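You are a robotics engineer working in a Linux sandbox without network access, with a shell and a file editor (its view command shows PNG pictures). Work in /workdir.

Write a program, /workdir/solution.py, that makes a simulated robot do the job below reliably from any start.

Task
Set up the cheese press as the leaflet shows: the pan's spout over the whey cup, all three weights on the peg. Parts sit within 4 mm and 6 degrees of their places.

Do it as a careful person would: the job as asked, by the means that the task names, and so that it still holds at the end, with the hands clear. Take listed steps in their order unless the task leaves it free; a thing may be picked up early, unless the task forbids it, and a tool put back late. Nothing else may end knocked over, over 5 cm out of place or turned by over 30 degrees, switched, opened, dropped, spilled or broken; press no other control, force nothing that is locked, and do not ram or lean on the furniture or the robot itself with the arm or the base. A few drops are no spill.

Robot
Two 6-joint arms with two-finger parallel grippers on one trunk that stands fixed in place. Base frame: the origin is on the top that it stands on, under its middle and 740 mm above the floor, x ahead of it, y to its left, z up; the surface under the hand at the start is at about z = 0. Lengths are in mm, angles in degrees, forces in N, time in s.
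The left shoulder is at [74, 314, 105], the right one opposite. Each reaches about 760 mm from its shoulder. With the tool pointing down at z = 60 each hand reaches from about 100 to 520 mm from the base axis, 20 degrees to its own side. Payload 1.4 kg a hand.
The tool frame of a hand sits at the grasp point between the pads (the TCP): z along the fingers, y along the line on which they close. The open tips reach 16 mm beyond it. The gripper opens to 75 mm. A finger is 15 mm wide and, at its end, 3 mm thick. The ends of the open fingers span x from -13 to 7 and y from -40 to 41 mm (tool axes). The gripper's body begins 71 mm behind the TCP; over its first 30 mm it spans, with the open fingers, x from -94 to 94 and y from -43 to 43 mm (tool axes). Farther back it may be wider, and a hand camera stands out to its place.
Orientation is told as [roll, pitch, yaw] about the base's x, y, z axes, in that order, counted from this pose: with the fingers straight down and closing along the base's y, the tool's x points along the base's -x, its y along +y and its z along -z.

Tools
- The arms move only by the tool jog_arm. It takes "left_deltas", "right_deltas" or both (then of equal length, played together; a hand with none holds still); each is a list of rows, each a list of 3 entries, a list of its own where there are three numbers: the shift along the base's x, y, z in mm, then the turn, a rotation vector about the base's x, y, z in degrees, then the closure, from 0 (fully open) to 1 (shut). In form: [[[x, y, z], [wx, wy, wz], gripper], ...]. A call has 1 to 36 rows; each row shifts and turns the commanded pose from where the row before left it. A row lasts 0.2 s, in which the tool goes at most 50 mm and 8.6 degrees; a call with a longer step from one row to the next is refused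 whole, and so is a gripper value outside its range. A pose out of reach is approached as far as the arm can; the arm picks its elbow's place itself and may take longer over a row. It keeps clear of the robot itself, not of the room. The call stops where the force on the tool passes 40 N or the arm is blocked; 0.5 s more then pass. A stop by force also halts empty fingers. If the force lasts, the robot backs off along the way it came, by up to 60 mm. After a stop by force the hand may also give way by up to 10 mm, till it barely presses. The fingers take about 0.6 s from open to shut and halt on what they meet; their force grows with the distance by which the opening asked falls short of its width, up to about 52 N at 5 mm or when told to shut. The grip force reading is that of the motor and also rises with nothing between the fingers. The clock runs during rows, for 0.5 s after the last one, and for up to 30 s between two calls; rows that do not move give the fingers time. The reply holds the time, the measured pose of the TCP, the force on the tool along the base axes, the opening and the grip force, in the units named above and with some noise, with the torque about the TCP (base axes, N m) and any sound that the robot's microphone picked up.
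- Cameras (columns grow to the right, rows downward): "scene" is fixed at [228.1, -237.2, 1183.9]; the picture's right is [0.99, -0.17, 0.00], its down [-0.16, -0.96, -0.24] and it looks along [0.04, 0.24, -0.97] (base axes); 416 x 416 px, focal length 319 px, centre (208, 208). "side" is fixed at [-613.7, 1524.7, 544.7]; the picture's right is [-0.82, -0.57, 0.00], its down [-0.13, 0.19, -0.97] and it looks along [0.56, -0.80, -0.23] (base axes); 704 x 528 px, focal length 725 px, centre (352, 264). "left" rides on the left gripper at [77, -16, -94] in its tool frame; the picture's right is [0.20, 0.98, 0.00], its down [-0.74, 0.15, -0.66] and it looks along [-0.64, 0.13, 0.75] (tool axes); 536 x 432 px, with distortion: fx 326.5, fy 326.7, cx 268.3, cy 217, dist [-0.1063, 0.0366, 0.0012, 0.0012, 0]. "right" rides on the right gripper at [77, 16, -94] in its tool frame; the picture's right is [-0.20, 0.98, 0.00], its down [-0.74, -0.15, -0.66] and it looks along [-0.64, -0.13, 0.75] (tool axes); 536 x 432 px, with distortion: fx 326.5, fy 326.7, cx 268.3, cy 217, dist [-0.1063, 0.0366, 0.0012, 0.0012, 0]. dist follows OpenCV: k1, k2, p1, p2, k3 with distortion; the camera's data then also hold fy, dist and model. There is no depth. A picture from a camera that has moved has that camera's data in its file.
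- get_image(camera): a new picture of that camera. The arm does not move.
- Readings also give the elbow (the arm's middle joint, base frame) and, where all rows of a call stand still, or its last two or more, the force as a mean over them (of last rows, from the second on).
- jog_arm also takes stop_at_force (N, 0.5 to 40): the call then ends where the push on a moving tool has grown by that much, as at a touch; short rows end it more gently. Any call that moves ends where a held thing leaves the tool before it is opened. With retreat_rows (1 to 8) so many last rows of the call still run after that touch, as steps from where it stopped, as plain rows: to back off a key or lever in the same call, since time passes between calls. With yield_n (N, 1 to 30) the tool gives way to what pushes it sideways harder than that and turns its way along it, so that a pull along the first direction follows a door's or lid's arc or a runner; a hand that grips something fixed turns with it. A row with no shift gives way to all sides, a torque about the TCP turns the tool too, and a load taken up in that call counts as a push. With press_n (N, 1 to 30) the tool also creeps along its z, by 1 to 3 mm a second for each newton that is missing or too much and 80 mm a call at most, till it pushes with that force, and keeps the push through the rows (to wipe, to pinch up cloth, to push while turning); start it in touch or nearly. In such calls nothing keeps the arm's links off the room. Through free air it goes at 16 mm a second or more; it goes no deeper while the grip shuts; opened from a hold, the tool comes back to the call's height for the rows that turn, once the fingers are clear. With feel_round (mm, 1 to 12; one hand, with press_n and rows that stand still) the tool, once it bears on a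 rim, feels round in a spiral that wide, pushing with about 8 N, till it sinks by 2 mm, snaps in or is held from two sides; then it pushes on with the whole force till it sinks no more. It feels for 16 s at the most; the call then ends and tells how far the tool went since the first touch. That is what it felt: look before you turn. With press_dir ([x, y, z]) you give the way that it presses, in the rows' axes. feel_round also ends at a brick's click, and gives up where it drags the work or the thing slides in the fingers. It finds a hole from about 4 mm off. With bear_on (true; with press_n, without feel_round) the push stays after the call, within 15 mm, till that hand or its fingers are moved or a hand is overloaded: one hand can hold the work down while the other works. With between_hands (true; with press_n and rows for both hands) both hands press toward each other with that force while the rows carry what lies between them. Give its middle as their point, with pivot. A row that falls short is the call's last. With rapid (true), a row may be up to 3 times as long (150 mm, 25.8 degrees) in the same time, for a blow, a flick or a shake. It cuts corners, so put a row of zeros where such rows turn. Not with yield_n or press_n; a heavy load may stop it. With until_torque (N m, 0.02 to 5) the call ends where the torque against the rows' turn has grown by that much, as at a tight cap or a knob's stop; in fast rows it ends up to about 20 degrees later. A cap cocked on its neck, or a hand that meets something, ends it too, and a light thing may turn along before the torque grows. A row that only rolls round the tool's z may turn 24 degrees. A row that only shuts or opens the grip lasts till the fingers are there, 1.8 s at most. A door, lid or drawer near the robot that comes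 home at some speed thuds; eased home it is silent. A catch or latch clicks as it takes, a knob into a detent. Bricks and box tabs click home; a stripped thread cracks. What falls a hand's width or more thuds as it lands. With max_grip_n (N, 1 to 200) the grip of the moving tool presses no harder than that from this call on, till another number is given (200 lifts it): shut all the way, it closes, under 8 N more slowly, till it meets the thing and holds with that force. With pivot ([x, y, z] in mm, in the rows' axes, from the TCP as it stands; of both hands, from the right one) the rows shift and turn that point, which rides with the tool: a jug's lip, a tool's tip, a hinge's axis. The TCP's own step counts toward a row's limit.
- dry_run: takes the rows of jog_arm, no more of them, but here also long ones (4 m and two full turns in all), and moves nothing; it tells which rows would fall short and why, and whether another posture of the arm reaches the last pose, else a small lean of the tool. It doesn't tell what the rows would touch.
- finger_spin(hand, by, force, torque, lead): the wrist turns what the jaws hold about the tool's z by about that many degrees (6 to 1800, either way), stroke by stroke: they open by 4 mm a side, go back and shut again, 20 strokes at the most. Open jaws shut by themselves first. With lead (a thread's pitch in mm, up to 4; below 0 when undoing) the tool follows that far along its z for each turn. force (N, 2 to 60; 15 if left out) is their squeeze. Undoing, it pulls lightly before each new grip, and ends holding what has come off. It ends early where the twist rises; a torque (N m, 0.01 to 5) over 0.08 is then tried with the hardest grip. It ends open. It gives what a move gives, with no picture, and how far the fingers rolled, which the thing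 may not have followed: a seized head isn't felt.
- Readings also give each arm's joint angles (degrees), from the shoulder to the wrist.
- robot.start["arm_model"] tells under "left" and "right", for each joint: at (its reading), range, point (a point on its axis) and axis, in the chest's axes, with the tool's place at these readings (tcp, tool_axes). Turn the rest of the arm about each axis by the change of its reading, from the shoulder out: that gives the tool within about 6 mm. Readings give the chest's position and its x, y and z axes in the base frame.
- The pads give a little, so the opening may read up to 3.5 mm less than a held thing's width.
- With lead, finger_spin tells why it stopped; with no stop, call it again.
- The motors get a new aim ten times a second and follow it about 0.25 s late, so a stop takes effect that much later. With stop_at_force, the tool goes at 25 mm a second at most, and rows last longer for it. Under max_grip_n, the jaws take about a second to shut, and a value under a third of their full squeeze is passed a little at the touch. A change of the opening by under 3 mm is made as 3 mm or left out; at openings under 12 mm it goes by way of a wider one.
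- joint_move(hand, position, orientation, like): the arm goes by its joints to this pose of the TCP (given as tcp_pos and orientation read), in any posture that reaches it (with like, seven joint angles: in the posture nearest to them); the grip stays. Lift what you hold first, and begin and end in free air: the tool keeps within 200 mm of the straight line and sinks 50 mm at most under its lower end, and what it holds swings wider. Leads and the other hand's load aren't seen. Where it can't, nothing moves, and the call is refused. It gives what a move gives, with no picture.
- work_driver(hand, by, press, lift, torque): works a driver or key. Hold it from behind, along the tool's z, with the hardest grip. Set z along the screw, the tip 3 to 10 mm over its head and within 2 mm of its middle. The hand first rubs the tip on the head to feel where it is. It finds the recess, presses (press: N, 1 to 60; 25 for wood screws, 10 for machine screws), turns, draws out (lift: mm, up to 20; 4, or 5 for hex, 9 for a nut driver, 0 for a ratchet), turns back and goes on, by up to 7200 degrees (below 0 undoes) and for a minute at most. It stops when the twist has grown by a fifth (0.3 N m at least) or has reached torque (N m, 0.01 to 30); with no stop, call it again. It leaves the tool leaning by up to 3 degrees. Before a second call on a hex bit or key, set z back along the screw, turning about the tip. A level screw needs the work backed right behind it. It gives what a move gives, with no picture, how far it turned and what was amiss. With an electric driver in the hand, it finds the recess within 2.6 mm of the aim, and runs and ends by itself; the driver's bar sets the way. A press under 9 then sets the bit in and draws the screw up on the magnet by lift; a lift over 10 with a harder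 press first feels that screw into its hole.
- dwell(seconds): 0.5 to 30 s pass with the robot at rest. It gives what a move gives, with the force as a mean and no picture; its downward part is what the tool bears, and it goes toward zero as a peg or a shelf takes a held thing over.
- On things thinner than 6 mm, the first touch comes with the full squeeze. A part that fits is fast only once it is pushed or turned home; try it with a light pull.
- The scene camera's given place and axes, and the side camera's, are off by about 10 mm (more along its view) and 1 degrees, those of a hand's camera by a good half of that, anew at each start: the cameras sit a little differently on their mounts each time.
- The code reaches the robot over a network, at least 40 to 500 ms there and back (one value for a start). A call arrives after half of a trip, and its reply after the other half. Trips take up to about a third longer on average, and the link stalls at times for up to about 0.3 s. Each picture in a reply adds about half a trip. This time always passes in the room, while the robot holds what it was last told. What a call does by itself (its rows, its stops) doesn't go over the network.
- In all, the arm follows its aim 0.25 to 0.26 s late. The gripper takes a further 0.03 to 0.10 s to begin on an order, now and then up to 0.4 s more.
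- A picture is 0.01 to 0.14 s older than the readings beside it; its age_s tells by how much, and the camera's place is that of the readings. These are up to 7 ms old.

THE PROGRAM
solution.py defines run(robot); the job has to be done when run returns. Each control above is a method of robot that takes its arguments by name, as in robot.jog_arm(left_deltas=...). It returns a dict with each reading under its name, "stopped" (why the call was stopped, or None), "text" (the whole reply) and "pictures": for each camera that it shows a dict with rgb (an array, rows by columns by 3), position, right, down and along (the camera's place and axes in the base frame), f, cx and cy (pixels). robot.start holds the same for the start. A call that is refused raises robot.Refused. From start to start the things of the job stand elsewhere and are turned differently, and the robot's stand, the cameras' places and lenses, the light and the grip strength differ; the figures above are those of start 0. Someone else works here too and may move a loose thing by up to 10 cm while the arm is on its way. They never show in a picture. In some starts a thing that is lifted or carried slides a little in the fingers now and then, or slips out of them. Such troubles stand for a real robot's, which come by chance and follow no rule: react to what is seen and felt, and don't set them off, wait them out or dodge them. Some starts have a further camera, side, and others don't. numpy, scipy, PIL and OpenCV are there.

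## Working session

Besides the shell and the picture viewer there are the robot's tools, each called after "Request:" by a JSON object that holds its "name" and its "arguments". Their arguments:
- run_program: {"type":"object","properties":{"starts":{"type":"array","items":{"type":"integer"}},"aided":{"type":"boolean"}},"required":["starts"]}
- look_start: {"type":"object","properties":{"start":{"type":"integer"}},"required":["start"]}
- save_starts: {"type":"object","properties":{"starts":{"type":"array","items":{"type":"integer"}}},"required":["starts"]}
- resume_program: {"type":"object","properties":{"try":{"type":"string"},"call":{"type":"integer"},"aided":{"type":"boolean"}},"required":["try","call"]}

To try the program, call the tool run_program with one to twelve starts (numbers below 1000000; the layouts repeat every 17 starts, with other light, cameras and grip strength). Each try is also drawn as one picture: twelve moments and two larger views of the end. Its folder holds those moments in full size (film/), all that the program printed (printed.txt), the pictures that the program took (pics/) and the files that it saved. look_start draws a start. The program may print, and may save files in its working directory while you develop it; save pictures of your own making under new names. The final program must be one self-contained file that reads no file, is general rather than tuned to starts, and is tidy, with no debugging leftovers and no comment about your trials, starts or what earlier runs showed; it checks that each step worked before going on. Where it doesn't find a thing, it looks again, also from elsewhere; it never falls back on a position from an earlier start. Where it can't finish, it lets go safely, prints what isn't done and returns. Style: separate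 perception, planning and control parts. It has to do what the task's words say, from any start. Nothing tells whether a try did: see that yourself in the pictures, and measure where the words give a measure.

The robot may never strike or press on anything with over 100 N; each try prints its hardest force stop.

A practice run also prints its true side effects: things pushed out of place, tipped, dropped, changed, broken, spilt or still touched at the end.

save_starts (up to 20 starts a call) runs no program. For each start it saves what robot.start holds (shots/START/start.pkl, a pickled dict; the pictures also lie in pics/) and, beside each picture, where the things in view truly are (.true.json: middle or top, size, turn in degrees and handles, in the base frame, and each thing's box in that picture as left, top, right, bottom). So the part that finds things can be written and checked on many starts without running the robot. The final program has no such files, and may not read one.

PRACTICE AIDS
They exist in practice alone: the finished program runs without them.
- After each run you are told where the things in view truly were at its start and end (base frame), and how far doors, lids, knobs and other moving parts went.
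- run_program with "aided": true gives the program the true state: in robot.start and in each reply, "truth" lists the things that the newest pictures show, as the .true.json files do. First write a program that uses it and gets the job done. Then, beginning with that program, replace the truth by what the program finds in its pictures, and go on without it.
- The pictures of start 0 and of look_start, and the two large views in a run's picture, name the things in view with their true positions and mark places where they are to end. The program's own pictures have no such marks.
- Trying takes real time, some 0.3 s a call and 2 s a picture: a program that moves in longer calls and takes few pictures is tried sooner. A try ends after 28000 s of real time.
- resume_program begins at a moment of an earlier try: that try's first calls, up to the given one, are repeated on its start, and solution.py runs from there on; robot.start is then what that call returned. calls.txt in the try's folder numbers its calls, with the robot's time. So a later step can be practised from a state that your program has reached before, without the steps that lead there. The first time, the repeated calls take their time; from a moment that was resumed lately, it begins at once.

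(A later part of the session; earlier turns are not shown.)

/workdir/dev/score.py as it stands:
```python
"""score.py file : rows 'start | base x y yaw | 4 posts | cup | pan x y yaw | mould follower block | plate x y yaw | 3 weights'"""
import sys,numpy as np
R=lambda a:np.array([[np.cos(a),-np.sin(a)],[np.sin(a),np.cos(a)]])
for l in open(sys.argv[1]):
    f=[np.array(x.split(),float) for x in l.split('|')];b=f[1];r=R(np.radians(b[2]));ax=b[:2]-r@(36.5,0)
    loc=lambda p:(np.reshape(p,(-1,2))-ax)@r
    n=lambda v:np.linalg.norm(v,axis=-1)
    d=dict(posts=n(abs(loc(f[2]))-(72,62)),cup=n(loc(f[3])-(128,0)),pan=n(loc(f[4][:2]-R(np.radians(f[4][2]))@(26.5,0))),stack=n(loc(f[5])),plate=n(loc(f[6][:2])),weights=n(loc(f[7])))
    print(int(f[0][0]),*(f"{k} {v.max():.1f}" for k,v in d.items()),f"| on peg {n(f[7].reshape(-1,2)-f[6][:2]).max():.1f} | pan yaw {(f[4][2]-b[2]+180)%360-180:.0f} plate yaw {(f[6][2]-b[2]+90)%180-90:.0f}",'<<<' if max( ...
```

View /workdir/runs/038_start1135/film.png

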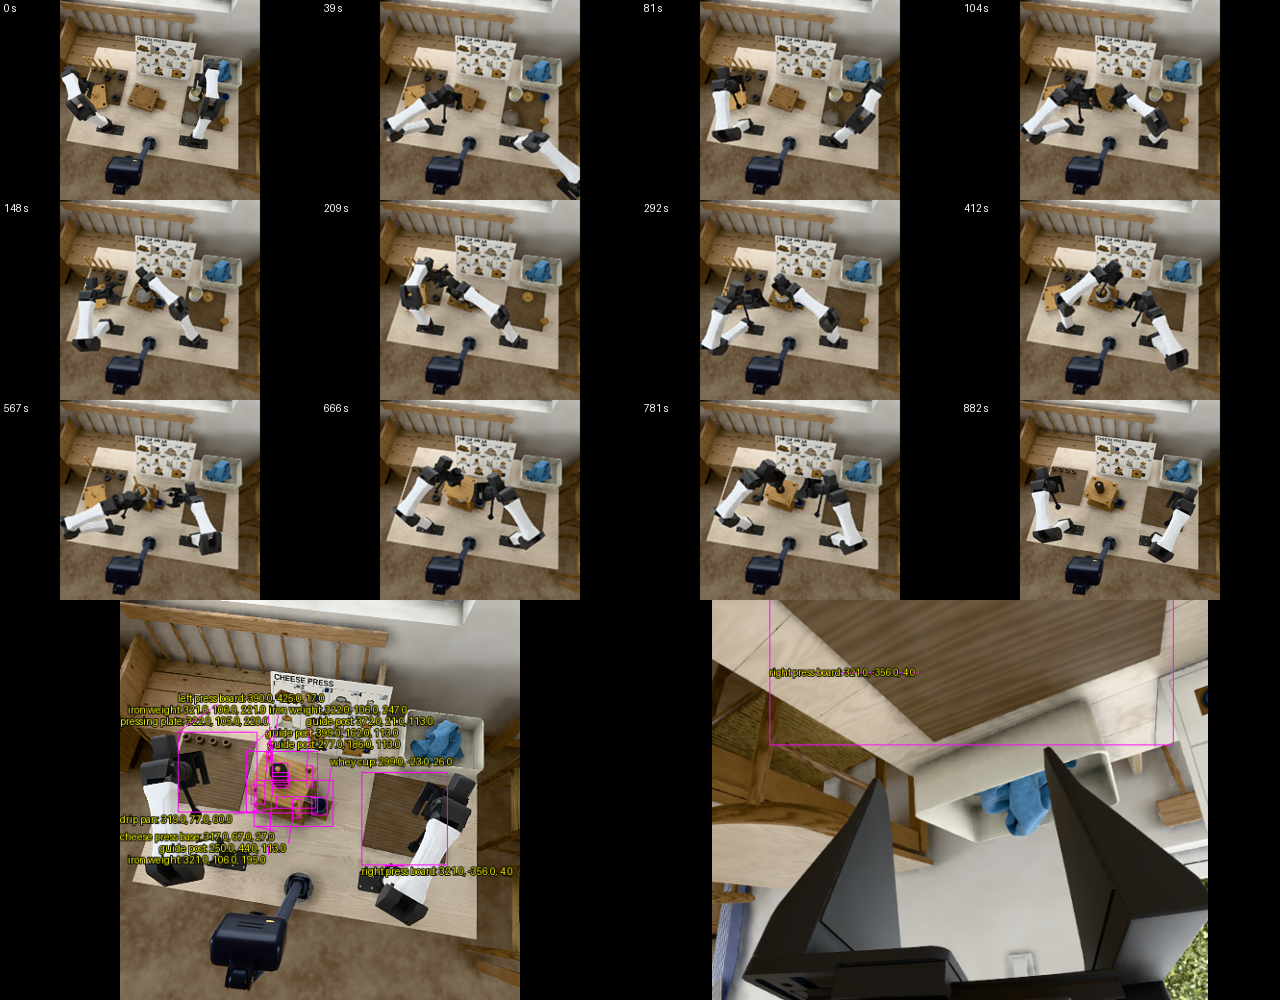

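```bash
cd /workdir; ls -d runs/0[23]*/out.txt | wc -l; ls -d runs/0[23]*/out.txt | tail -12; f=$(ls runs/031*/out.txt | head -1); n=$(grep -n "^fit weight\|^place wei" $f | head -1 | cut -d: -f1); tail -n 150 $f | cut -c1-230; cat dev/rep.sh
```

```text
52
runs/027_start1021/out.txt
runs/031_start1059/out.txt
runs/031_start1060/out.txt
runs/031_start1076/out.txt
runs/031_start1077/out.txt
runs/031_start1078/out.txt
runs/031_start1079/out.txt
runs/031_start1080/out.txt
runs/031_start1081/out.txt
runs/031_start1083/out.txt
runs/035_start1102/out.txt
runs/035_start1119/out.txt
  #688 open l (75,) -> w74.9 f0.0
  #690 t1054 mv l v40 n4 d242 to[325 346  80] off[-0.8  1.4  0.2] 0.4deg F[0 1 1] 
  #691 see l: wei75/155d2[-2,-3,2|1/0]
  #693 t1058 mv l v12 n4 d33 to[345 350  55] off[ 0.6 -0.6 -0.5] 0.3deg F[-1  1  2] 
  #694 see l: bas60/68d1[-3,-2,-0|0/0] wei73/185d1[-3,-3,2|1/0]
  #696 t1062 mv l v12 n4 d31 to[365 354  31] off[-1.4  2.1 -1.2] 0.6deg F[-1  0  2] 
  #698 t1064 mv l v12 n1 d3 to[365 354  31] off[-1.2 -2.2 -1.4] 0.4deg F[-1  1 -1] 
  #700 t1066 mv l v12 n1 d3 to[365 354  31] off[1.9 0.2 1.3] 0.4deg F[0 0 0] 
  #702 t1067 mv l v12 n1 d2 to[365 354  31] off[-0.9 -0.2  0.2] 0.2deg F[ 1 -1 -1] 
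  #703 shut l (60,) -> w55.5 f55.2
  #705 t1072 mv l v12 n4 d38 to[364 354  69] off[-2.9 -0.9 -3.2] 1.0deg F[ 0  0 -6] 
  #706 see l: bas52/58d2[-3,-2,-0|0/0] wei77/211d1[-3,-3,-0|1/1]
  move left goal [381.  155.6 207.9] value 1.97 lean 40 grasp [ 0.  0. 21.] held [-1.  -0.1 21.3]
place wei #706 t1072
  #708 t1079 mv l v26 n3 d316 to[381 154 309] off[-0.3 -1.1 -1. ] 0.6deg F[ 6 -2  4] 
line_up wei #708 t1079
  doubt 2.11 z1.91
watch right #708 t1079
  #708 open r (75,) -> w74.9 f0.1
  #709 see l: pla68/201d0[-3,-3,1|0/0] wei67/211d0[-4,-2,1|1/1]
  #710 see r: bas45/147d0[-3,-2,-0|0/0] pla67/228d0[-3,-3,1|0/0] pan70/82d0[-3,-2,1|0/0] wei60/53d1[-3,-3,1|1/1] wei79/107d0[-4,-3,1|0/0]
  #711 see l: pla69/203d0[-3,-3,1|0/0] wei68/211d0[-3,-2,1|1/1]
  #712 see r: bas44/149d0[-3,-2,-0|0/0] pla67/228d0[-3,-3,1|0/0] pan70/82d0[-3,-2,1|0/0] wei61/52d0[-3,-2,1|1/1] wei78/107d0[-4,-3,1|0/0]
  doubt 0.62 z0.47
  #714 t1087 mv l v12 n1 d10 to[380 155 298] off[0.2 0.1 0.8] 0.4deg F[ 2 -2  0] 
lower wei #714 t1087
  #716 t1089 mv l v4 n2 d6 to[380 155 293] off[-0.7 -0.4  0.1] 0.4deg F[ 3 -1  0] 
  #718 t1092 mv l v4 n2 d6 to[380 155 287] off[-0.4  0.3  0.7] 0.4deg F[ 3 -2 -1] 
  #720 t1094 mv l v4 n2 d6 to[380 155 281] off[-0.6  0.  -0.4] 0.3deg F[ 0  0 -4] 
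  #722 t1097 mv l v4 n4 d20 to[380 155 261] off[-0.6  0.8  0.4] 0.4deg F[ 3 -1  0] 
  #724 t1100 mv l v4 n4 d20 to[380 156 241] off[-1.5  0.3 -0.2] 0.2deg F[ 3 -2 -1] 
  #726 t1103 mv l v4 n2 d6 to[380 156 235] off[-0.6 -0.3 -3.1] 0.3deg F[ 2 -2 -1] 
  #728 t1105 mv l v4 n2 d2 to[380 156 230] off[-1.  -0.1  0. ] 0.2deg F[ 3 -1  0] 
  #729 see l: pla69/232d1[-2,-3,1|0/0] wei61/190d1[-4,-2,0|0/0] wei86/70d2[-4,-3,1|0/0]
  #730 see r: bas46/150d0[-3,-2,-0|0/0] pla63/172d1[-3,-3,1|0/0] pan73/81d0[-3,-2,1|0/0] ~wei33/24d0[-4,-2,0|0/0]
  lower misfit [1.9 0.4 0.1]
release wei bas #730 t1105
  #732 t1109 mv l v12 n1 d0 to[379 155 230] off[-0.  -0.3  0.3] 0.4deg F[ 1 -1  3] 
  #733 open l (70,) -> w70.7 f0.2
  #735 t1114 mv l v12 n5 d45 to[353 167 265] off[ 0.1 -0.7  3.4] 0.9deg F[ 1  0 -2] 
  #736 see l: pla62/202d1[-3,-3,1|0/0] wei58/154d2[-5,-2,1|0/0] wei88/53d1[-4,-2,1|0/0]
  #737 see r: bas43/149d0[-3,-2,-0|0/0] pla64/182d1[-3,-3,1|0/0] pan70/80d0[-3,-2,1|0/0] wei54/71d1[-4,-2,1|0/0]
  fit misfit [2.6 0.7 0. ]
fit wei #737 t1114
pick wei #737 t1114
  #738 open l (75,) -> w74.9 f0.1
  #740 t1125 mv l v40 n3 d304 to[212 369  92] off[-0.1  1.8 -0.3] 0.7deg F[ 2 -2  1] 
  #741 see l: bas56/157d0[-3,-2,-0|0/0] wei51/139d3[-1,-1,1|15/16] cup52/60d1[-4,-2,1|0/0]
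  #743 t1133 mv l v12 n4 d32 to[220 370  60] off[-0.4  1.1 -1.2] 0.9deg F[-1  0  1] 
  #744 see l: bas54/99d1[-3,-2,-0|0/0] wei54/167d1[-2,-1,1|15/16]
  #746 t1136 mv l v12 n4 d30 to[228 370  29] off[-0.6  0.4 -0.5] 0.5deg F[-1  0  2] 
  #747 shut l (60,) -> w54.0 f54.8
  #749 t1141 mv l v12 n4 d38 to[228 370  66] off[-0.6  0.1  1.2] 0.5deg F[ 1  0 -6] 
  #750 see l: bas42/116d1[-3,-2,-0|0/0] wei58/179d1[-2,-1,2|15/15] cup58/66d1[-4,-2,1|0/0]
  move left goal [334.  529.3  10. ] value 0.29 lean 0 grasp [ 0.  0. 21.] held [-0.4  0.5 20.1]
place wei #750 t1141
  #752 t1147 mv l v26 n1 d192 to[333 529  88] off[ 0.7 -0.8  2.6] 1.1deg F[-4 -4 -5] 
line_up wei #752 t1147
  doubt 2.16 z1.85
watch right #752 t1147
  #754 t1150 mv r v40 n1 d213 to[159 176 247] off[ 1.  -0.3 -2.7] 0.5deg F[ 0 -2  1] 
  #754 open r (75,) -> w74.9 f0.1
  #755 see l: wei63/181d0[-2,-3,3|1/2]
  #756 see r: bas44/178d3[-3,-2,-0|0/0] pla89/84d1[-3,-3,1|0/0] cup69/79d0[-4,-1,1|0/0] wei59/90d2[-3,-4,2|1/2] pos68/60d0[-2,-2,0|0/0]
  #758 t1155 mv l v12 n5 d42 to[334 529  49] off[1.7 1.1 0.9] 0.6deg F[ 0  0 -2] 
  #760 t1157 mv l v12 n1 d2 to[334 529  49] off[-0.2 -1.1 -0.9] 0.2deg F[-1  0 -3] 
  #761 see l: wei60/182d0[-3,-4,3|0/1]
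  #762 see r: bas46/178d0[-3,-2,-0|0/0] pla87/83d0[-3,-3,1|0/0] cup67/80d0[-4,-1,1|0/0] wei58/87d0[-3,-4,3|0/1] pos72/58d0[-2,-2,0|0/0]
  #764 t1161 mv l v12 n1 d7 to[334 529  41] off[ 1.2  1.5 -0.5] 0.1deg F[ 0  0 -3] 
  #766 t1163 mv l v12 n1 d2 to[334 529  41] off[-1.2 -3.3 -2.7] 0.9deg F[ 1  2 -5] 
  #768 t1164 mv l v12 n1 d4 to[334 529  41] off[3.  2.5 0.2] 0.7deg F[ 1  1 -4] 
  #770 t1166 mv l v12 n1 d4 to[334 529  41] off[ 0.8 -0.5 -0.5] 0.1deg F[ 3  3 -4] 
lower wei #770 t1166
  #772 t1169 mv l v4 n2 d6 to[334 529  35] off[-0.7 -0.   0.3] 0.1deg F[ 1 -1 -3] 
  #774 t1171 mv l v4 n2 d5 to[334 529  30] off[ 0.2 -1.1  1.8] 0.1deg F[-1 -1 -2] 
  #775 see l: wei53/181d0[-2,-4,3|0/1]
  #776 see r: bas46/178d0[-3,-2,-0|0/0] pla87/83d0[-3,-3,1|0/0] cup66/79d0[-4,-1,1|0/0] wei57/84d1[-2,-4,3|0/1] pos72/58d0[-2,-2,0|0/0]
  lower misfit [1.5 2.2 0.2]
release wei #776 t1171
  #778 t1175 mv l v12 n1 d0 to[334 528  32] off[ 0.2 -0.  -0.9] 0.1deg F[1 2 1] 
  #779 open l (70,) -> w69.9 f0.0
  #781 t1180 mv l v12 n5 d45 to[333 528  76] off[ 0.8 -0.9 -1. ] 0.3deg F[ 0  0 -3] 
  #782 see l: wei59/155d1[-2,-5,4|1/0]
  #783 see r: bas45/177d0[-3,-2,-0|0/0] pla87/83d0[-3,-3,1|0/0] cup71/76d0[-3,-1,1|0/0] wei63/104d1[-2,-5,3|1/0] pos71/58d0[-2,-2,0|0/0]
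pick wei #783 t1180
  #784 open l (75,) -> w74.9 f0.2
  #786 t1187 mv l v40 n1 d46 to[299 498  79] off[ 0.  -0.2  3.4] 0.5deg F[2 2 1] 
  #787 see l: wei73/154d2[-2,-4,3|1/0]
  #789 t1191 mv l v12 n4 d37 to[317 513  54] off[-1.4 -0.4 -0.5] 0.3deg F[-1 -1  2] 
  #790 see l: wei64/185d1[-2,-4,3|1/0]
  #792 t1195 mv l v12 n4 d32 to[334 528  32] off[-0.9 -0.9 -0.6] 0.6deg F[-2 -1  0] 
  #793 shut l (60,) -> w54.0 f55.1
  #795 t1199 mv l v12 n4 d38 to[334 527  69] off[-3.  -2.8 -4.7] 1.2deg F[ 1  0 -7] 
  #797 t1201 mv l v12 n1 d6 to[334 527  69] off[-1.4 -0.5 -0.5] 0.5deg F[ 0  1 -6] 
  #798 see l: wei65/206d1[-1,-5,2|1/0]
  move left goal [381.6 154.8 233.9] value 1.95 lean 45 grasp [ 0.  0. 21.] held [-0.7  0.3 21. ]
place wei #798 t1201
rest right #798 t1201
  #800 t1208 mv r v40 n2 d558 to[ 257 -372  215] off[-0.5  0.9  3.4] 0.7deg F[ 0  2 -4] 
  #802 t1215 mv l v26 n3 d446 to[381 154 309] off[-1.3 -2.3  0.4] 0.4deg F[ 1  1 -1] 
line_up wei #802 t1215
  doubt 2.11 z1.94
watch right #802 t1215
  #804 t1222 mv r v40 n1 d406 to[304   9 353] off[-0.2 -0.5 -1.6] 0.5deg F[ 1 -2 -2] 
  #804 open r (75,) -> w74.9 f0.1
  #805 see l: pla59/150d1[-3,-3,1|0/0] wei73/204d1[-4,-3,0|0/0] wei63/81d1[-4,-2,1|0/0]
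  #806 see r: bas45/239d3[-3,-3,-0|0/0] pla72/205d0[-3,-3,1|0/0] pan64/114d0[-3,-2,1|0/0] wei48/67d3[-2,-3,0|1/0] wei51/108d1[-3,-3,0|0/0]
  #808 t1226 mv l v12 n1 d5 to[379 155 305] off[-2.2  0.2 -2.1] 0.9deg F[ 0  0 -4] 
  #810 t1228 mv l v12 n1 d3 to[379 155 305] off[ 0.5 -0.9 -0.4] 0.2deg F[ 0  0 -5] 
  #811 see l: pla62/167d2[-3,-2,1|0/0] wei74/204d1[-2,-1,1|1/1] wei65/98d1[-3,-1,1|0/0]
  #812 see r: bas42/247d0[-3,-2,-0|0/0] pla75/196d0[-3,-2,1|0/0] pan63/113d0[-3,-1,1|0/0] wei53/62d1[-2,-1,1|0/1] wei56/108d1[-3,-2,0|0/0]
  doubt 0.57 z0.44
  #814 t1232 mv l v12 n1 d7 to[379 156 298] off[-0.2  0.1  0. ] 0.3deg F[ 2 -2  0] 
lower wei #814 t1232
  #816 t1235 mv l v4 n2 d6 to[379 156 292] off[-0.5 -0.4  0.3] 0.2deg F[ 3 -2 -1] 
  #818 t1237 mv l v4 n2 d6 to[379 156 286] off[ 1.  -0.3 -0.2] 0.2deg F[ 2 -2  0] 
  #820 t1240 mv l v4 n2 d6 to[379 156 280] off[-0.5  0.3 -0.4] 0.2deg F[ 2 -1 -1] 
  #822 t1243 mv l v4 n3 d18 to[379 157 261] off[-1.2 -0.   1. ] 0.2deg F[ 1 -1 -4] 
  #824 t1245 mv l v4 n2 d6 to[379 157 256] off[-0.1 -0.   1.7] 0.2deg F[ 3 -2 -2] 
  #826 t1247 mv l v4 n2 d2 to[379 157 256] off[ 1.  -0.5  0.2] 0.2deg F[ 1  0 -2] 
  #827 see l: pla64/198d1[-2,-2,1|0/0] wei59/177d0[-2,-2,0|0/1] wei54/119d1[-3,-2,0|0/0]
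  #828 see r: bas48/246d0[-3,-2,-0|0/0] pla78/177d1[-3,-2,1|0/0] pan64/114d0[-3,-1,1|0/0] wei64/58d0[-2,-2,0|1/1] wei46/65d1[-3,-2,0|0/0]
  lower misfit [1.2 0.5 0.5]
release wei bas #828 t1247
  #830 t1251 mv l v12 n1 d0 to[380 156 256] off[ 0.1 -1.2  0.3] 0.2deg F[-1  1 -1] 
  #831 open l (70,) -> w69.9 f0.0
  #833 t1256 mv l v12 n5 d45 to[351 167 289] off[ 3.5 -1.6  3.8] 1.4deg F[ 0  0 -1] 
  #834 see l: pla66/149d2[-3,-2,1|0/0] wei58/158d2[-4,-2,0|0/0] wei48/89d1[-4,-2,0|0/0]
  #835 see r: bas47/247d0[-3,-2,-0|0/0] pla73/200d1[-3,-2,1|0/0] pan66/114d0[-3,-2,1|0/0] wei52/102d1[-3,-2,0|0/0] wei47/63d0[-3,-2,0|0/0]
  fit misfit [1.  0.4 0.4]
inspect  #835 t1256
watch left #835 t1256
  #837 t1263 mv l v40 n2 d149 to[249 244 223] off[ 3.4  0.1 -0.7] 0.6deg F[0 1 2] 
  #838 open l (75,) -> w74.9 f0.1
  spout True 157.4>157.4 [158.0]
  #839 see l: bas46/213d1[-3,-2,-0|0/0] pla66/165d0[-3,-2,1|0/0] pan65/177d0[-3,-1,1|0/0] mou55/63d0[-3,-2,0|0/0] wei42/43d1[-3,-2,1|0/0] wei43/73d0[-3,-2,1|0/0] wei74/68d1[-4,-2,1|0/0] pos49/74d0[-2,-1,0|0/0] pos76/43d0[-2,-2,0|0
rest left #839 t1264
  #841 t1270 mv l v40 n1 d127 to[257 372 215] off[ 1.9  0.9 -1.6] 0.6deg F[-1 -1 -2] 
watch right #841 t1270
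  #843 t1274 mv r v40 n1 d106 to[283 -25 256] off[0.9 1.  3.5] 0.6deg F[-1  0  1] 
  #843 open r (75,) -> w74.9 f0.0
  spout False 157.3>157.3 [158.0]
  #844 see r: bas44/267d3[-3,-2,-0|0/0] pla67/187d0[-3,-2,1|0/0] pan62/159d0[-2,-1,1|0/0] mou56/80d1[-3,-2,0|0/0] weiW36>67/108d3[-2,0,-2|5/0] weiW37>51/72d3[-3,-4,2|0/0] wei70/70d1[-3,-2,1|0/0] cup56/104d0[-4,-1,1|0/0] pos55/59d0
rest right #844 t1274
  #846 t1282 mv r v40 n1 d353 to[ 257 -372  215] off[-0.1  1.1  0.3] 0.3deg F[3 1 3] 
withdraw  #846 t1282
rest left #846 t1282
rest right #846 t1282
final pos1.1z20 pos0.4z20 pos1.1z20 pos0.2z20 cup1.4z6 pan0.5z50y-1 mou0.9z56 fol2.9z110 blo2.9z122 pla0.9z168y0 wei1.3z234 wei2.2z208 wei1.3z182
end #846 t1282 real2437 cpu201
#!/bin/bash
# rep.sh NNN : troubles per start
for d in /workdir/runs/$1_start*; do echo "== ${d##*start} $(grep '^end' $d/out.txt) $(grep '^final' $d/out.txt)"; grep -E '^(STRESS|TROUBLE|search|set_aside|Traceback|.* ! |  lower -> )' $d/out.txt | sed 's/TROUBLE in //' | cut -c1-${W:-170} | grep -v ' ! stopped in row' | uniq -c | head -${N:-10}; done
```

```bash
cd /workdir; cat src/8_*.py; cat dev/wrap.py
```

```text
# ======================================================================================
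# Control: the soft joints are led past their friction and their sag
# ======================================================================================

FRICTION = np.array([.25, .6, .52, .65, .5, .42])
STIFFNESS = np.array([1.4, 1.4, 1.4, .25, .25, .25])
CLOSE_ENOUGH = np.array([.04, .04, .04, .1, .1, .15])
Pace = namedtuple('Pace', 'shift turn')
LIMIT, FAST, LADEN, SLOW, CREEP = Pace(47, 8.1), Pace(40, 7), Pace(26, 5), Pace(12, 3), Pace(4, 1.5)


class Stopped(Trouble):
    """The robot ended a move early."""


class Hand:
    """Drives one arm and its gripper. Paths and poses are true ones, not readings."""

    def __init__(self, robot, name, limb):
        self.robot, self.name, self.limb, self.kinematics = robot, name, limb, limb.kinematics
        self.command, self.closure, self.push = limb.readings.copy(), 0., ()
        self.bias, self.empty_bias, self.friction = np.zeros(6), np.zeros(6), FRICTION.copy()

    def send(self, commands, **options):
        """Plays commanded joint angles, one to a row; a step that is too long for a row is split."""
        path = np.r_[[self.command], commands]
        commands = np.concatenate([np.linspace(a, b, int(rows) + 2)[1:]
                                   for a, b, rows in zip(path, path[1:], self.strides(path, LIMIT))])
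        for first in range(0, len(commands), 36):
            chunk = np.r_[[self.command], commands[first:first + 36]]
            reply = self.jog(self.kinematics.tool(chunk), options)
            self.command = chunk[-1]
            self.limb.read(read_tool(reply, self.name))
            self.limb.width = reply[self.name + '_grip_width']
            if reply['stopped'] or 'out of reach' in reply['text']:
                self.command, self.bias = self.limb.readings - self.sag(self.limb.readings), np.zeros(6)
                raise Stopped(f"the {self.name} arm stopped: {reply['stopped'] or 'out of reach'}")

    def jog(self, poses, options):
        """One call of the robot through commanded tool poses, after a dry run."""
        steps = np.diff(poses[:, :3, 3], axis=0)
        turns = Rotation.from_matrix((poses[1:] @ inverse(poses[:-1]))[:, :3, :3]).as_rotvec(degrees=True)
        deltas = {self.name + '_deltas': [[list(step), list(spun), self.closure] for step, spun in zip(steps, turns)]}
        try:
            if steps.any() and 'fall short' in self.robot.dry_run(**deltas)['text']:
                raise OutOfReach(f'the {self.name} arm can not get there')
            return self.robot.jog_arm(**deltas, **options)
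        except self.robot.Refused as refusal:
            raise OutOfReach(f'the {self.name} arm refused: {refusal}') from refusal

    def strides(self, path, pace):
        """How many rows each step of a path takes."""
        steps = np.diff(self.kinematics.tool(path), axis=0)
        turns = norm(steps[:, :3, :3], axis=(1, 2)) / (np.sqrt(2) * DEG)
        return np.maximum(norm(steps[:, :3, 3], axis=1) / pace.shift, turns / pace.turn)

    def sag(self, joints):
        """How far the joints give under the load."""
        return self.kinematics.torques(joints, self.limb.load + self.push) / STIFFNESS

    def timed(self, path, pace):
        """A path cut into rows that start and end gently."""
        fine = np.concatenate([np.linspace(a, b, int(norm(b - a) / 2) + 2)[1:] for a, b in zip(path, path[1:])])
        fine = np.r_[path[:1], fine]
        length = np.r_[0, np.cumsum(self.strides(fine, pace) + 1e-9)]
        for count in range(1, 1000):
            speeds = np.minimum(1, np.minimum(np.arange(1, count + 1) / 2.5, np.arange(count, 0, -1) ** 1.5 / 5))
            if speeds.sum() >= length[-1]:
                break
        marks = np.cumsum(speeds) * length[-1] / speeds.sum()
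        return np.array([np.interp(marks, length, column) for column in fine.T]).T

    def follow(self, path, pace, free=True):
        """Leads the joints along a path. In free air, what they miss at its end teaches their friction."""
        limb, before = self.limb, self.limb.readings
        start = limb.joints()
        anchor, way, commands = start - limb.error(before), np.zeros(6), []
        for joints in self.timed(np.r_[[start], path], pace):
            target = joints - limb.error(joints - limb.errors[0])
            moving = np.abs(target - anchor) > CLOSE_ENOUGH
            way, anchor = np.where(moving, np.sign(target - anchor), way), np.where(moving, target, anchor)
            commands.append(target - self.sag(target) + self.bias + way * self.friction)
        self.send(np.array(commands + commands[-1:]))
        if free:
            missed = np.clip(target - limb.readings, -1.5, 1.5)
            stuck = (way != 0) & ((limb.readings - before) * way < CLOSE_ENOUGH / 2)
            missed = np.where(stuck, way * np.maximum(missed * way, .1), missed)
            self.bias += .4 * missed
            friction = .9 * self.friction + .1 * FRICTION + .25 * way * missed
            self.friction = np.clip(friction, .2 * FRICTION, 2 * FRICTION)

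    def line(self, start, end):
        """Joint angles along the straight way between two tool poses."""
        twist = to_twist(inverse(start) @ end)
        shares = np.linspace(0, 1, int(norm(twist) / 10) + 2)[:, None]
        path = self.kinematics.solve(start @ from_twist(shares * twist))
        readings = path[1:] - self.limb.errors[0]
        if not ((readings > JOINT_LOW - .01) & (readings < JOINT_HIGH + .01)).all():
            raise OutOfReach(f'the {self.name} arm can not get there')
        return path

    def glide(self, tool, pace=SLOW, free=True):
        self.follow(self.line(self.limb.pose(), tool)[1:], pace, free)

    def miss(self, tool, point):
        """How far a point of the tool frame is from where the tool pose would have it."""
        return (carry(tool, point[None]) - carry(self.limb.pose(), point[None]))[0]

    def settle(self, tool, point=np.zeros(3), across=1., along=1.5, tries=7):
        """Corrects until the point is where the tool pose wants it. Returns whether it got there."""
        bias, before = self.bias.copy(), np.inf
        for attempt in range(tries + 1):
            miss, turned = self.miss(tool, point), norm(to_twist(inverse(tool) @ self.limb.pose())[3:])
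            if norm(miss[:2]) < across and abs(miss[2]) < along and turned < 1:
                return True
            if norm(miss) > max(18, .7 * before):
                self.bias = bias
                self.glide(self.limb.pose(), free=False)
                raise Stopped(f'the {self.name} arm is held up')
            if attempt < tries:
                self.glide(tool)
            before = norm(miss)
        return False

    def press(self, tool, push=0, wiggle=0):
        """Goes to a pose in touch with the work, pushing the load down (N) and circling (mm) if asked."""
        load = self.limb.load
        circle = [shift(*point) @ tool for point in ring(wiggle, 0, 6)] if wiggle else []
        path = np.r_[self.line(self.limb.pose(), tool)[1:], self.kinematics.solve(np.array(circle + [tool]))]
        self.push = tuple((link, place, -push / 9.81) for link, place, _ in load)
        try:
            self.follow(path, SLOW if tool[2, 3] > self.limb.pose()[2, 3] + 20 else CREEP, False)
        finally:
            self.push = ()

    def sink(self):
        """Goes straight down until the load bears on something."""
        height = np.inf
        while height - self.limb.pose()[2, 3] > 2:
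            height = self.limb.pose()[2, 3]
            self.press(shift(z=-10) @ self.limb.pose())

    def open(self, width):
        self.closure = 1 - width / OPENING
        if abs(width - self.limb.width) > 1.5:
            self.send(np.array([self.command] * 2))

    def wait(self):
        self.send(np.array([self.command] * 4))

    def holds(self, width):
        """Whether the shut fingers stand as far apart as a thing of this width keeps them."""
        return max(width - 5, 1.2) < self.limb.width < width + 4

    def unload(self):
        """Stops bearing the load, so that the hand stays put when it opens."""
        tool = self.limb.pose()
        self.limb.load, self.bias = (), (self.bias + self.empty_bias) / 2
        self.glide(tool, free=False)

    def shut(self, force):
        self.closure, self.empty_bias = 1., self.bias.copy()
        self.send(np.array([self.command] * 3), max_grip_n=force)




# ---- dev wrapper (never part of the final program) ----
import os, sys, time, pickle, traceback, json, io
np.set_printoptions(precision=1, suppress=True, linewidth=200)
cv2.setNumThreads(1)
_NAMES = {'cheese press base': BASE, 'guide post': POST, 'whey cup': CUP, 'drip pan': PAN, 'filled cheese mould': MOULD,
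          'round follower': FOLLOWER, 'pusher block': BLOCK, 'pressing plate': PLATE, 'iron weight': WEIGHT}
_KINDS = [BASE, CUP, PAN, MOULD, FOLLOWER, BLOCK, POST, PLATE, WEIGHT, RACK]
class _D: n = 0; t = 0; truth = None; fits = []; out = None; job = None; pic = None; picn = 0
def _log(*a):
    print(*a, file=_D.out, flush=True)
def _short(t): return t.kind.name.split()[-1][:3]
class _Robot:
    def __init__(s, r): s._r = r; s.Refused = r.Refused; s.start = r.start
    def __getattr__(s, name):
        f = getattr(s._r, name)
        def call(*a, **k):
            if name == 'get_image': _flush()
            rep = f(*a, **k); _D.n += 1; _D.t = rep.get('time_s', _D.t)
            _D.truth = rep.pop('truth', None) or (None if name == 'get_image' else _D.truth)
            _D.last = rep if name not in ('get_image', 'dry_run') else getattr(_D, 'last', rep)
            if name == 'dry_run':
                if 'fall short' in rep['text']: _log(f'  #{_D.n} ! ' + rep['text'][:200])
            elif name != 'get_image':
                extra = [l for l in rep['text'].split('\n') if l and not l.startswith(('left_', 'right_', 'chest', 'time_s', 'truth')) and 'joints allow' not in l and 'stops so far' not in l and not l.startswith('stopped in row')]
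                if extra or rep['stopped']: _log(f'  #{_D.n} ! {rep["stopped"]} {extra}'[:400])
            return rep
        return call
def _true(t):
    k = _NAMES[t['name']]; off = {'cheese press base': 36.5, 'drip pan': 26.5}.get(t['name'], 0)
    return frame(t['centre']) @ turn('z', t['yaw']) @ shift(-off, 0, -t['size'][2] / 2)
def _err(thing):
    c = [t for t in _D.truth or [] if _NAMES.get(t['name']) is thing.kind]
    if not c: return ''
    off = {BASE.name: 36.5, PAN.name: 26.5}.get(thing.kind.name, 0)
    mid = lambda t: carry(thing.pose(), np.array([(off, 0, t['size'][2] / 2)]))[0] - t['centre']
    t = min(c, key=lambda t: norm(mid(t))); e = mid(t)
    return f"[{e[0]:.0f},{e[1]:.0f},{e[2]:.0f}|{tilt(thing.pose()):.0f}/{t['tilt']:.0f}]"
def _flush():
    if _D.pic is None: return
    p, n, name = _D.pic; S = 1.5
    im = cv2.resize(np.ascontiguousarray(p.raw[..., ::-1]), None, fx=S, fy=S, interpolation=cv2.INTER_CUBIC)
    for t, T, good in _D.fits:
        P, D = t.visible(T)
        if not len(P): continue
        u, nn, _ = t.linearise(T, P, D); o, c = p.nearest_edges(u, nn, 1.5); w = c / (1 + (o / .9) ** 4)
        for a, b in zip(u, w):
            c = ((a + .5) * S - .5) * 16
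            cv2.circle(im, (int(c[0]), int(c[1])), 14, ((0, 255, 0) if good else (255, 255, 0)) if b > .35 else (0, 0, 255), -1, cv2.LINE_AA, 4)
    cv2.putText(im, f'{n} {name}', (4, 22), 0, .8, (0, 255, 255), 2)
    cv2.imwrite(f'ov/{n:03d}.jpg', im, [1, 88]); _D.fits = []; _D.pic = None
def _patch(cls, name):
    def deco(f):
        o = getattr(cls, name); setattr(cls, name, lambda s, *a, **k: f(o, s, *a, **k))
    return deco
@_patch(World, 'develop')
def _(o, s, name, data):
    p = o(s, name, data); p.raw = np.asarray(data['rgb']); _D.pic = p, _D.n, name
    cv2.imwrite(f'raw/{_D.n:03d}.png', p.raw[..., ::-1]); _snap(f'raw/{_D.n:03d}.pkl', (s, name, {k: v for k, v in data.items() if k != 'rgb'}, _D.truth))
    return p
@_patch(World, 'try_fit')
def _(o, s, picture, thing, *a):
    f = o(s, picture, thing, *a); e = inverse(picture.camera.pose()) @ thing.pose()
    if a and _D.tried and not outdoes(f, _D.tried[1], 30 * (thing.kind is BASE)): return f
    _D.wide = f'W{_D.tried[1].quality * 100:.0f}>' if a and _D.tried else ''
    _D.tried = (thing, f, norm((f.pose - e)[:3, 3]), s.tracker(picture, thing)); return f
@_patch(World, 'measure')
def _(o, s, picture, thing, *a, **k):
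    _D.tried = None; g = o(s, picture, thing, *a, **k)
    if _D.tried:
        _, f, d, t = _D.tried; _D.fits.append((t, f.pose, g))
        _D.words.append((thing, f"{'' if g else '~'}{_short(thing)}{_D.wide}{f.quality * 100:.0f}/{f.points}d{d:.0f}"))
    return g
_D.words = []
@_patch(World, 'observe')
def _(o, s, picture, *a, **k):
    _D.words = []; r = o(s, picture, *a, **k)
    _log(f'  #{_D.n} see {_D.pic[2][0] if _D.pic else "?"}:', ' '.join(w + _err(t) for t, w in _D.words)); return r
@_patch(World, 'find')
def _(o, s, picture, thing, *a, **k):
    r = o(s, picture, thing, *a, **k)
    _log(f'  #{_D.n} find {_short(thing)} {bool(r)} {thing.pose()[:3, 3]} {_err(thing)}')
    if r: _D.fits.append((s.tracker(picture, thing), inverse(picture.camera.pose()) @ thing.pose(), True))
    return r
@_patch(World, 'doubt_between')
def _(o, s, *a):
    r = o(s, *a); _log(f'  doubt {spread(r):.2f} z{r[2, 2] ** .5:.2f}'); return r
@_patch(World, 'find_spout')
def _(o, s, picture, pan):
    b = bearing(pan.pose()[:3, 0]); k, pan.facing_known = pan.facing_known, False; o(s, picture, pan)
    tr = [t['yaw'] for t in _D.truth or [] if t['name'] == 'drip pan']
    _log(f'  spout {pan.facing_known} {b:.1f}>{bearing(pan.pose()[:3, 0]):.1f} {tr}'); pan.facing_known |= k
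@_patch(World, 'calibrate')
def _(o, s, picture):
    if picture.limb.calibrated: return
    r = o(s, picture); _log(f'  #{_D.n} calibrate {picture.limb.calibrated}', to_twist(inverse(picture.limb.told_mount) @ picture.camera.local)); return r
@_patch(Hand, 'follow')
def _(o, s, path, pace, *a, **k):
    before = s.limb.pose()
    try: o(s, path, pace, *a, **k)
    finally:
        T = s.kinematics.tool(path[-1]); m = s.limb.pose()
        _log(f"  #{_D.n} t{_D.t:.0f} mv {s.name[0]} v{pace.shift} n{len(path)} d{norm((T - before)[:3, 3]):.0f} to{T[:3, 3].round().astype(int)} off{(m - T)[:3, 3]} {norm(to_twist(inverse(T) @ m)[3:]):.1f}deg F{np.round(_D.last[s.name + '_ft_force']).astype(int)} ")
_D.sends = []
@_patch(Hand, 'send')
def _(o, s, commands, **k):
    e = dict(h=s.name, n=_D.n, t0=_D.t, c0=s.command.copy(), q0=s.limb.readings.copy(), cs=np.array(commands), load=s.limb.load, bias=s.bias.copy(), fr=s.friction.copy(), who=[f.name for f in traceback.extract_stack()])
    o(s, commands, **k); e.update(q=s.limb.readings.copy(), t=_D.t, F=_D.last[s.name + '_ft_force'], M=_D.last[s.name + '_ft_torque']); _D.sends.append(e)
for _n in ('open', 'shut'):
    @_patch(Hand, _n)
    def _(o, s, *a, _n=_n, **k):
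        r = o(s, *a, **k); _log(f"  #{_D.n} {_n} {s.name[0]} {a} -> w{s.limb.width} f{_D.last[s.name + '_finger_force']}"); return r
_D.hit = set()
def _stress(what, thing):
    """STRESS: e.g. drop.pos:.5,move.all:.2"""
    if (what, id(thing)) in _D.hit: return False
    _D.hit.add((what, id(thing)))
    p = dict(x.split(':') for x in STRESS.split(',') if x)
    return _D.rng.random() < float(p.get(f'{what}.{_short(thing)}', p.get(what + '.all', 0)))
@_patch(Job, 'expect')
def _(o, s, limb, thing):
    if thing.held and STRESS and _stress('drop', thing):
        h = s.hands[limb]; _log('STRESS drop', _short(thing)); h.open(min(75, thing.kind.grip.width + 14)); h.wait()
        if thing.kind is not CUP: h.shut(30)
        else: limb.width = 0; h.wait = lambda: h.__dict__.pop('wait')
        if not h.holds(thing.kind.grip.width): raise Stopped('injected slip')
    return o(s, limb, thing)
Thing.in_doubt = Thing.fell = False
@_patch(Job, 'place')
def _(o, s, thing, seat):
    if STRESS and s.done and seat.parent is s.base and 'late' not in _D.hit and _stress('late', thing):
        _D.hit.add('late'); v = ring(_D.rng.uniform(40, 80), 0, 12)[_D.rng.integers(12)]; v[0] = -abs(v[0]); _log('STRESS late base', _short(thing), v)
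        s.base.local = shift(*v) @ s.base.local @ turn('z', _D.rng.uniform(-15, 15))
    return o(s, thing, seat)
@_patch(Job, 'line_up')
def _(o, s, hand, thing, *a):
    if STRESS and s.done and _stress('ghost', thing): _log('STRESS ghost base', _short(thing)); raise Missing(s.base)
    return o(s, hand, thing, *a)
@_patch(Job, 'pick')
def _(o, s, thing, seat):
    for t in (thing, s.base):
        if STRESS and not t.parent and _stress('move', t) and (t is thing or not s.done):
            v = ring(_D.rng.uniform(25, 70), 0, 12)[_D.rng.integers(12)]; _log('STRESS move', _short(t), v)
            t.local = shift(*v) @ t.local @ turn('z', _D.rng.uniform(-25, 25))
    return o(s, thing, seat)
for _n in TRACE:
    @_patch(Job, _n)
    def _(o, s, *a, _n=_n, **k):
        if _n == 'see_facing' and a[0].facing_known: return
        _log(f"{_n} {' '.join(_short(x) if isinstance(x, Thing) else s.hands[x].name for x in a if isinstance(x, (Thing, Limb)))} #{_D.n} t{_D.t:.0f}")
        if _n == 'fit': _snap(f'snap/{_D.n}.pkl', s)
        try: r = o(s, *a, **k)
        except Trouble as e:
            if not hasattr(e, 'told'): e.told = 1; _log(f'TROUBLE in {_n}: {e!r} @{[f.name for f in traceback.extract_tb(e.__traceback__) if f.name[0] not in "_<"]}')
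            raise
        if isinstance(r, (bool, np.bool_)) and not r: _log(f'  {_n} -> {r}')
        if _n in ('lower', 'fit'): _log(f'  {_n} misfit', np.array(misfit(*a[-3 if _n == 'lower' else 0:][:2])))
        if isinstance(r, Move): _log(f'  move {s.hands[r.limb].name} goal {r.goal[:3, 3]} value {r.value:.2f} lean {180 - tilt(r.grasp):.0f} grasp {r.grasp[:3, 3]} held {(inverse(a[0].local))[:3, 3]}')
        return r
class _P(pickle.Pickler):
    def persistent_id(s, x):
        if isinstance(x, _Robot): return 'robot'
        if isinstance(x, Kind): return ('kind', x.name)
        if isinstance(x, Shape):
            for k in _KINDS:
                if x is k.shape: return ('shape', k.name)
        if isinstance(x, type) and globals().get(x.__name__) is x: return ('class', x.__name__)
        if isinstance(x, Trouble): return ('class', 'Trouble')
class _U(pickle.Unpickler):
    def persistent_load(s, p):
        if p == 'robot': return s.robot
        if p[0] == 'class': return globals()[p[1]]
        k = next(k for k in _KINDS if k.name == p[1]); return k if p[0] == 'kind' else k.shape
def _snap(path, x):
    with open(path, 'wb') as f: _P(f).dump(x)
def _load(path, robot=None):
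    u = _U(open(path, 'rb')); u.robot = robot; return u.load()
_run = run
def run(robot):
    _D.out = open('out.txt', 'w'); t0 = time.time()
    for d in ('ov', 'raw', 'snap'): os.makedirs(d, exist_ok=True)
    _D.rng = np.random.default_rng(int(np.asarray(robot.start['pictures'][next(iter(robot.start['pictures']))]['rgb']).sum()) if robot.start.get('pictures') else 0)
    r = _Robot(robot); _D.last = robot.start; _D.truth = robot.start.pop('truth', None)
    try:
        if RESUME:
            _D.n = int(RESUME.split('/')[-1][:-4]); job = _load(RESUME, r); Job.survey = lambda s: None
            Job.__init__ = lambda s, robot: s.__dict__.update(job.__dict__) or [setattr(h, 'robot', robot) for h in s.hands.values()] and None
        _run(r)
    except Exception as e:
        _log(traceback.format_exc() if not isinstance(e, Trouble) else 'GAVE UP'); print('EXC', repr(e)[:100])
    try:
        _flush(); tr = robot.get_image(camera='scene').get('truth')
        b = _true(next(t for t in tr if t['name'] == 'cheese press base')); w = []
        for t in tr:
            k = _NAMES.get(t['name'])
            if k in (None, BASE): continue
            T = inverse(b) @ _true(t); xy = T[:2, 3] - (CUP_SEAT * (k is CUP), 0)
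            w.append(f"{k.name.split()[-1][:3]}{min(norm(xy - h) for h in (HOLES if k is POST else [0])):.1f}z{T[2, 3]:.0f}" + (f"y{(bearing(T[:3, 0]) + k.period / 2) % k.period - k.period / 2:.0f}" if k.period else '') + (f"t{t['tilt']:.0f}" if t['tilt'] > .5 else ''))
        _log('final', *w)
    except Exception: pass
    pickle.dump(_D.sends, open('sends.pkl', 'wb'))
    _flush(); _log(f'end #{_D.n} t{_D.t:.0f} real{time.time() - t0:.0f} cpu{time.process_time():.0f}')
```

```bash
cd /workdir; ls tmp/b0*.txt; for f in tmp/b0*.txt; do python3 dev/score.py $f 2>/dev/null| awk '{print $1,$9,$11,$13}'; done | sort -k4 -n | tail -22 | tr '\n' ';'; echo; for f in tmp/b0*.txt; do python3 dev/score.py $f 2>/dev/null; done | wc -l; grep -H "^final" runs/0[23]*/out.txt | sed -E 's/runs\///; s/\/out.txt:final//; s/ pos[^ ]*//g' | cut -c1-150
```

```text
tmp/b025.txt
tmp/b028.txt
tmp/b029.txt
tmp/b032.txt
tmp/b034.txt
tmp/b038.txt
1033 1.6 1.5 2.3;1042 1.4 2.2 2.3;1116 1.9 1.4 2.3;1123 1.9 0.5 2.3;1009 1.5 1.6 2.4;1105 1.9 2.3 2.4;1109 2.4 1.4 2.4;1122 2.3 1.1 2.4;1005 1.5 1.5 2.5;1038 1.7 1.5 2.5;1112 2.3 1.2 2.5;1129 1.2 1.2 2.5;1132 2.0 1.8 2.6;1001 1.9 1.6 2.7;1063 2.6 0.9 2.8;1008 2.2 1.9 2.9;1039 0.8 2.1 2.9;1106 1.7 1.6 3.0;1040 1.1 1.3 3.1;1107 2.1 1.6 3.6;1002 2.1 2.4 4.3;1135 2.4 2.9 4.3;
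66
020_start204 cup1.6z6 pan1.0z50y-1 mou1.9z56 fol3.1z110 blo3.9z122 pla0.9z168y0 wei1.3z234 wei2.1z208 wei0.2z182
021_start216 cup513.6z6t17 pan468.3z8y-154 mou377.1z8 fol504.7z8 blo604.2z8 pla348.0z8y21 wei249.7z7t17 wei196.0z8 wei234.3z8
021_start217 cup0.6z6 pan0.2z50y0 mou0.2z56 fol2.1z110 blo2.1z122 pla1.0z168y1 wei0.2z234 wei1.0z208 wei0.8z182
021_start218 cup0.2z6 pan2.4z50y0 mou1.2z56 fol1.7z110 blo2.7z122 pla0.7z168y0 wei0.3z208 wei1.9z234 wei1.2z182
021_start219 cup1.4z6 pan2.1z50y0 mou1.0z56 fol0.5z110 blo0.9z122 pla1.0z168y0 wei0.9z234 wei1.9z208 wei0.9z182
021_start220 cup0.7z6 pan0.9z50y0 mou2.9z56 fol0.7z110 blo1.2z122 pla1.2z168y0 wei0.7z234 wei1.1z208 wei0.7z182
021_start221 cup1.6z6 pan1.4z50y0 mou0.2z56 fol1.3z110 blo1.9z122 pla1.6z168y0 wei0.2z234 wei1.1z208 wei1.1z182
021_start222 cup0.8z6 pan2.1z50y-1 mou0.5z56 fol2.3z110 blo2.3z122 pla0.5z168y0 wei1.6z234 wei0.6z208 wei1.3z182
021_start223 cup0.7z6 pan2.0z50y0 mou0.8z56 fol1.5z110 blo2.5z122 pla0.7z168y0 wei1.5z234 wei0.7z208 wei0.7z182
021_start224 cup0.8z6 pan1.0z50y1 mou0.3z56 fol1.1z110 blo2.2z122 pla2.0z168y0 wei0.7z234 wei1.2z208 wei2.1z182
021_start225 cup1.0z6 pan0.9z50y0 mou1.8z56 fol0.7z110 blo0.7z122 pla0.4z168y-1 wei1.2z234 wei1.3z208 wei0.7z182
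021_start226 cup1.0z6 pan1.5z50y0 mou0.9z56 fol1.9z110 blo1.9z122 pla0.1z168y0 wei0.1z234 wei1.3z208 wei0.9z182
021_start227 cup1.8z6 pan2.4z50y0 mou1.1z56 fol0.2z110 blo1.6z122 pla0.2z168y0 wei1.5z234 wei1.1z208 wei1.1z182
022_start228 cup1.4z6 pan0.9z50y0 mou1.3z56 fol1.2z110 blo1.4z122 pla1.8z168y0 wei1.2z208 wei0.4z234 wei1.2z182
022_start229 cup0.9z6 pan0.9z50y0 mou1.0z56 fol2.5z110 blo2.7z122 pla0.5z168y-1 wei1.0z234 wei1.0z208 wei1.8z182
022_start230 cup1.0z6 pan0.9z50y1 mou1.5z56 fol2.5z110 blo2.6z122 pla1.4z168y0 wei0.9z234 wei0.6z208 wei1.4z182
022_start231 cup1.3z6 pan1.5z50y0 mou2.0z56 fol0.6z110 blo1.2z122 pla0.5z168y1 wei2.4z234 wei1.8z208 wei0.5z182
022_start232 cup0.2z6 pan1.9z50y1 mou1.3z56 fol0.1z110 blo0.9z122 pla1.4z168y-1 wei2.2z234 wei2.8z208 wei2.3z182
022_start233 cup1.3z6 pan1.6z50y0 mou1.4z56 fol0.9z110 blo0.1z122 pla1.5z168y0 wei2.9z234 wei1.5z208 wei1.1z182
022_start234 cup1.0z6 pan1.2z50y0 mou1.0z56 fol1.5z110 blo1.5z122 pla1.6z168y1 wei1.2z234 wei1.2z208 wei1.2z182
022_start235 cup0.9z6 pan2.0z50y1 mou2.0z56 fol1.7z110 blo2.9z122 pla1.9z168y0 wei3.3z208 wei3.3z234 wei3.3z182
023_start236 cup10.8z15t73 pan1.0z50y7 mou38.3z71t67 fol212.6z0 blo500.3z8 pla363.5z8y13 wei213.7z8 wei197.1z8 wei247.1z8
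023_start237 cup1.7z6 pan0.3z50y-1 mou2.0z56 fol0.3z110 blo1.7z122 pla1.7z168y0 wei0.7z234 wei1.7z208 wei1.2z182
023_start238 cup0.5z6 pan1.8z50y0 mou0.9z56 fol1.8z110 blo1.8z122 pla319.2z8y78 wei141.6z5t12 wei154.5z8 wei284.2z8
023_start239 cup1.2z6 pan1.0z50y-1 mou1.5z56 fol0.6z110 blo1.6z122 pla0.5z168y0 wei0.5z234 wei1.3z208 wei1.5z182
023_start240 cup0.5z6 pan2.0z50y0 mou1.5z56 fol0.7z110 blo0.8z122 pla0.8z168y0 wei1.7z234 wei1.7z208 wei2.6z182
023_start241 cup0.8z6 pan1.0z50y1 mou2.2z56 fol2.1z110 blo2.2z122 pla2.0z168y0 wei0.7z234 wei1.7z208 wei2.0z182
024_start242 cup1.5z6 pan1.2z50y-1 mou0.4z56 fol1.0z110 blo0.4z122 pla0.7z168y0 wei1.3z234 wei0.4z208 wei1.6z182
024_start243 cup1.3z6 pan0.8z50y0 mou0.1z56 fol2.1z110 blo2.7z122 pla2.7z168y0 wei2.1z234 wei1.3z208 wei3.5z182
024_start244 cup0.8z6 pan1.1z50y0 mou1.5z56 fol0.2z110 blo1.1z122 pla1.1z168y0 wei1.6z234 wei1.4z208 wei1.4z182
024_start245 cup1.1z6 pan0.9z50y0 mou1.5z56 fol1.2z110 blo2.3z122 pla1.7z168y1 wei2.1z208 wei0.7z234 wei0.7z182
024_start246 cup1.9z6 pan1.5z50y0 mou2.4z56 fol0.5z110 blo1.0z122 pla2.2z168y0 wei3.2z234 wei2.6z208 wei3.2z182
024_start247 cup0.5z6 pan2.1z50y0 mou0.6z56 fol1.4z110 blo2.3z122 pla4.9z168y3 wei469.2z8 wei6.2z208 wei6.3z182
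027_start1002 cup0.8z6 pan0.3z50y-1 mou1.3z56 fol1.1z110 blo0.3z122 pla0.7z168y0 wei1.0z234 wei1.9z208 wei1.2z182
027_start1013 cup1.8z6 pan1.1z50y2 mou2.0z56 fol0.6z110 blo1.2z122 pla1.1z168y0 wei2.0z234 wei0.5z208 wei0.6z182
027_start1014 cup0.2z6 pan0.8z50y0 mou0.9z56 fol0.9z110 blo1.3z122 pla1.1z168y0 wei0.9z234 wei1.1z208 wei1.3z182
027_start1015 cup0.5z6 pan1.6z50y0 mou1.4z56 fol0.9z110 blo1.1z122 pla1.1z168y0 wei1.1z234 wei1.5z208 wei1.5z182
027_start1016 cup0.5z6 pan1.0z50y-1 mou0.8z56 fol1.0z110 blo1.6z122 pla2.4z168y0 wei2.9z234 wei1.5z208 wei2.2z182
027_start1017 cup1.1z6 pan1.1z50y0 mou1.2z56 fol2.9z110 blo3.8z122 pla0.3z168y0 wei0.7z208 wei1.2z234 wei1.2z182
027_start1019 cup1.6z6 pan0.3z50y-1 mou1.1z56 fol0.7z110 blo1.9z122 pla0.7z168y0 wei1.2z234 wei1.2z208 wei1.9z182
027_start1021 cup1.2z6 pan2.0z50y-1 mou0.9z56 fol0.9z110 blo0.9z122 pla1.5z168y0 wei1.3z234 wei1.3z208 wei0.6z182
031_start1059 cup1.4z6 pan0.5z50y-1 mou0.9z56 fol2.9z110 blo2.9z122 pla0.9z168y0 wei1.3z234 wei2.2z208 wei1.3z182
031_start1060 cup1.4z6 pan1.1z50y0 mou0.2z56 fol1.5z110 blo1.1z122 pla0.9z168y0 wei0.2z234 wei0.2z208 wei0.9z182
031_start1076 cup1.4z6 pan0.5z50y0 mou0.1z56 fol2.2z110 blo1.4z122 pla1.9z168y0 wei1.9z234 wei0.9z208 wei3.1z182
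031_start1077 cup0.7z6 pan1.0z50y0 mou0.2z56 fol0.9z110 blo1.4z122 pla1.1z168y0 wei2.1z234 wei2.1z208 wei2.1z182
031_start1078 cup1.7z6 pan0.9z50y0 mou1.2z56 fol1.8z110 blo1.3z122 pla2.6z168y0 wei1.2z208 wei2.3z234 wei1.3z182
031_start1079 cup1.3z6 pan0.5z50y1 mou0.8z56 blo2.8z122 pla2.9z168y1 wei3.7z234 wei1.5z208 wei1.5z182
031_start1080 cup0.5z6 pan0.2z50y-1 mou0.6z56 fol0.6z110 blo0.9z122 pla0.6z168y0 wei1.4z234 wei0.9z208 wei2.0z182
031_start1081 cup0.4z6 pan1.1z50y-1 mou0.6z56 fol2.6z110 blo1.9z122 pla1.8z168y0 wei3.2z234 wei1.1z208 wei1.6z182
031_start1083 cup1.3z6 pan0.9z50y0 mou1.4z56 fol1.5z110 blo1.1z122 pla1.5z168y-1 wei1.1z234 wei1.4z208 wei0.1z182
035_start1102 cup1.1z6 pan1.5z50y0 mou1.9z56 fol2.7z110 blo2.0z122 pla1.2z168y0 wei2.0z208 wei0.7z234 wei2.0z182
035_start1119 cup1.4z6 pan2.0z50y1 mou0.3z56 fol1.2z110 blo0.7z122 pla1.9z168y1 wei1.9z208 wei2.8z234 wei2.1z182
```

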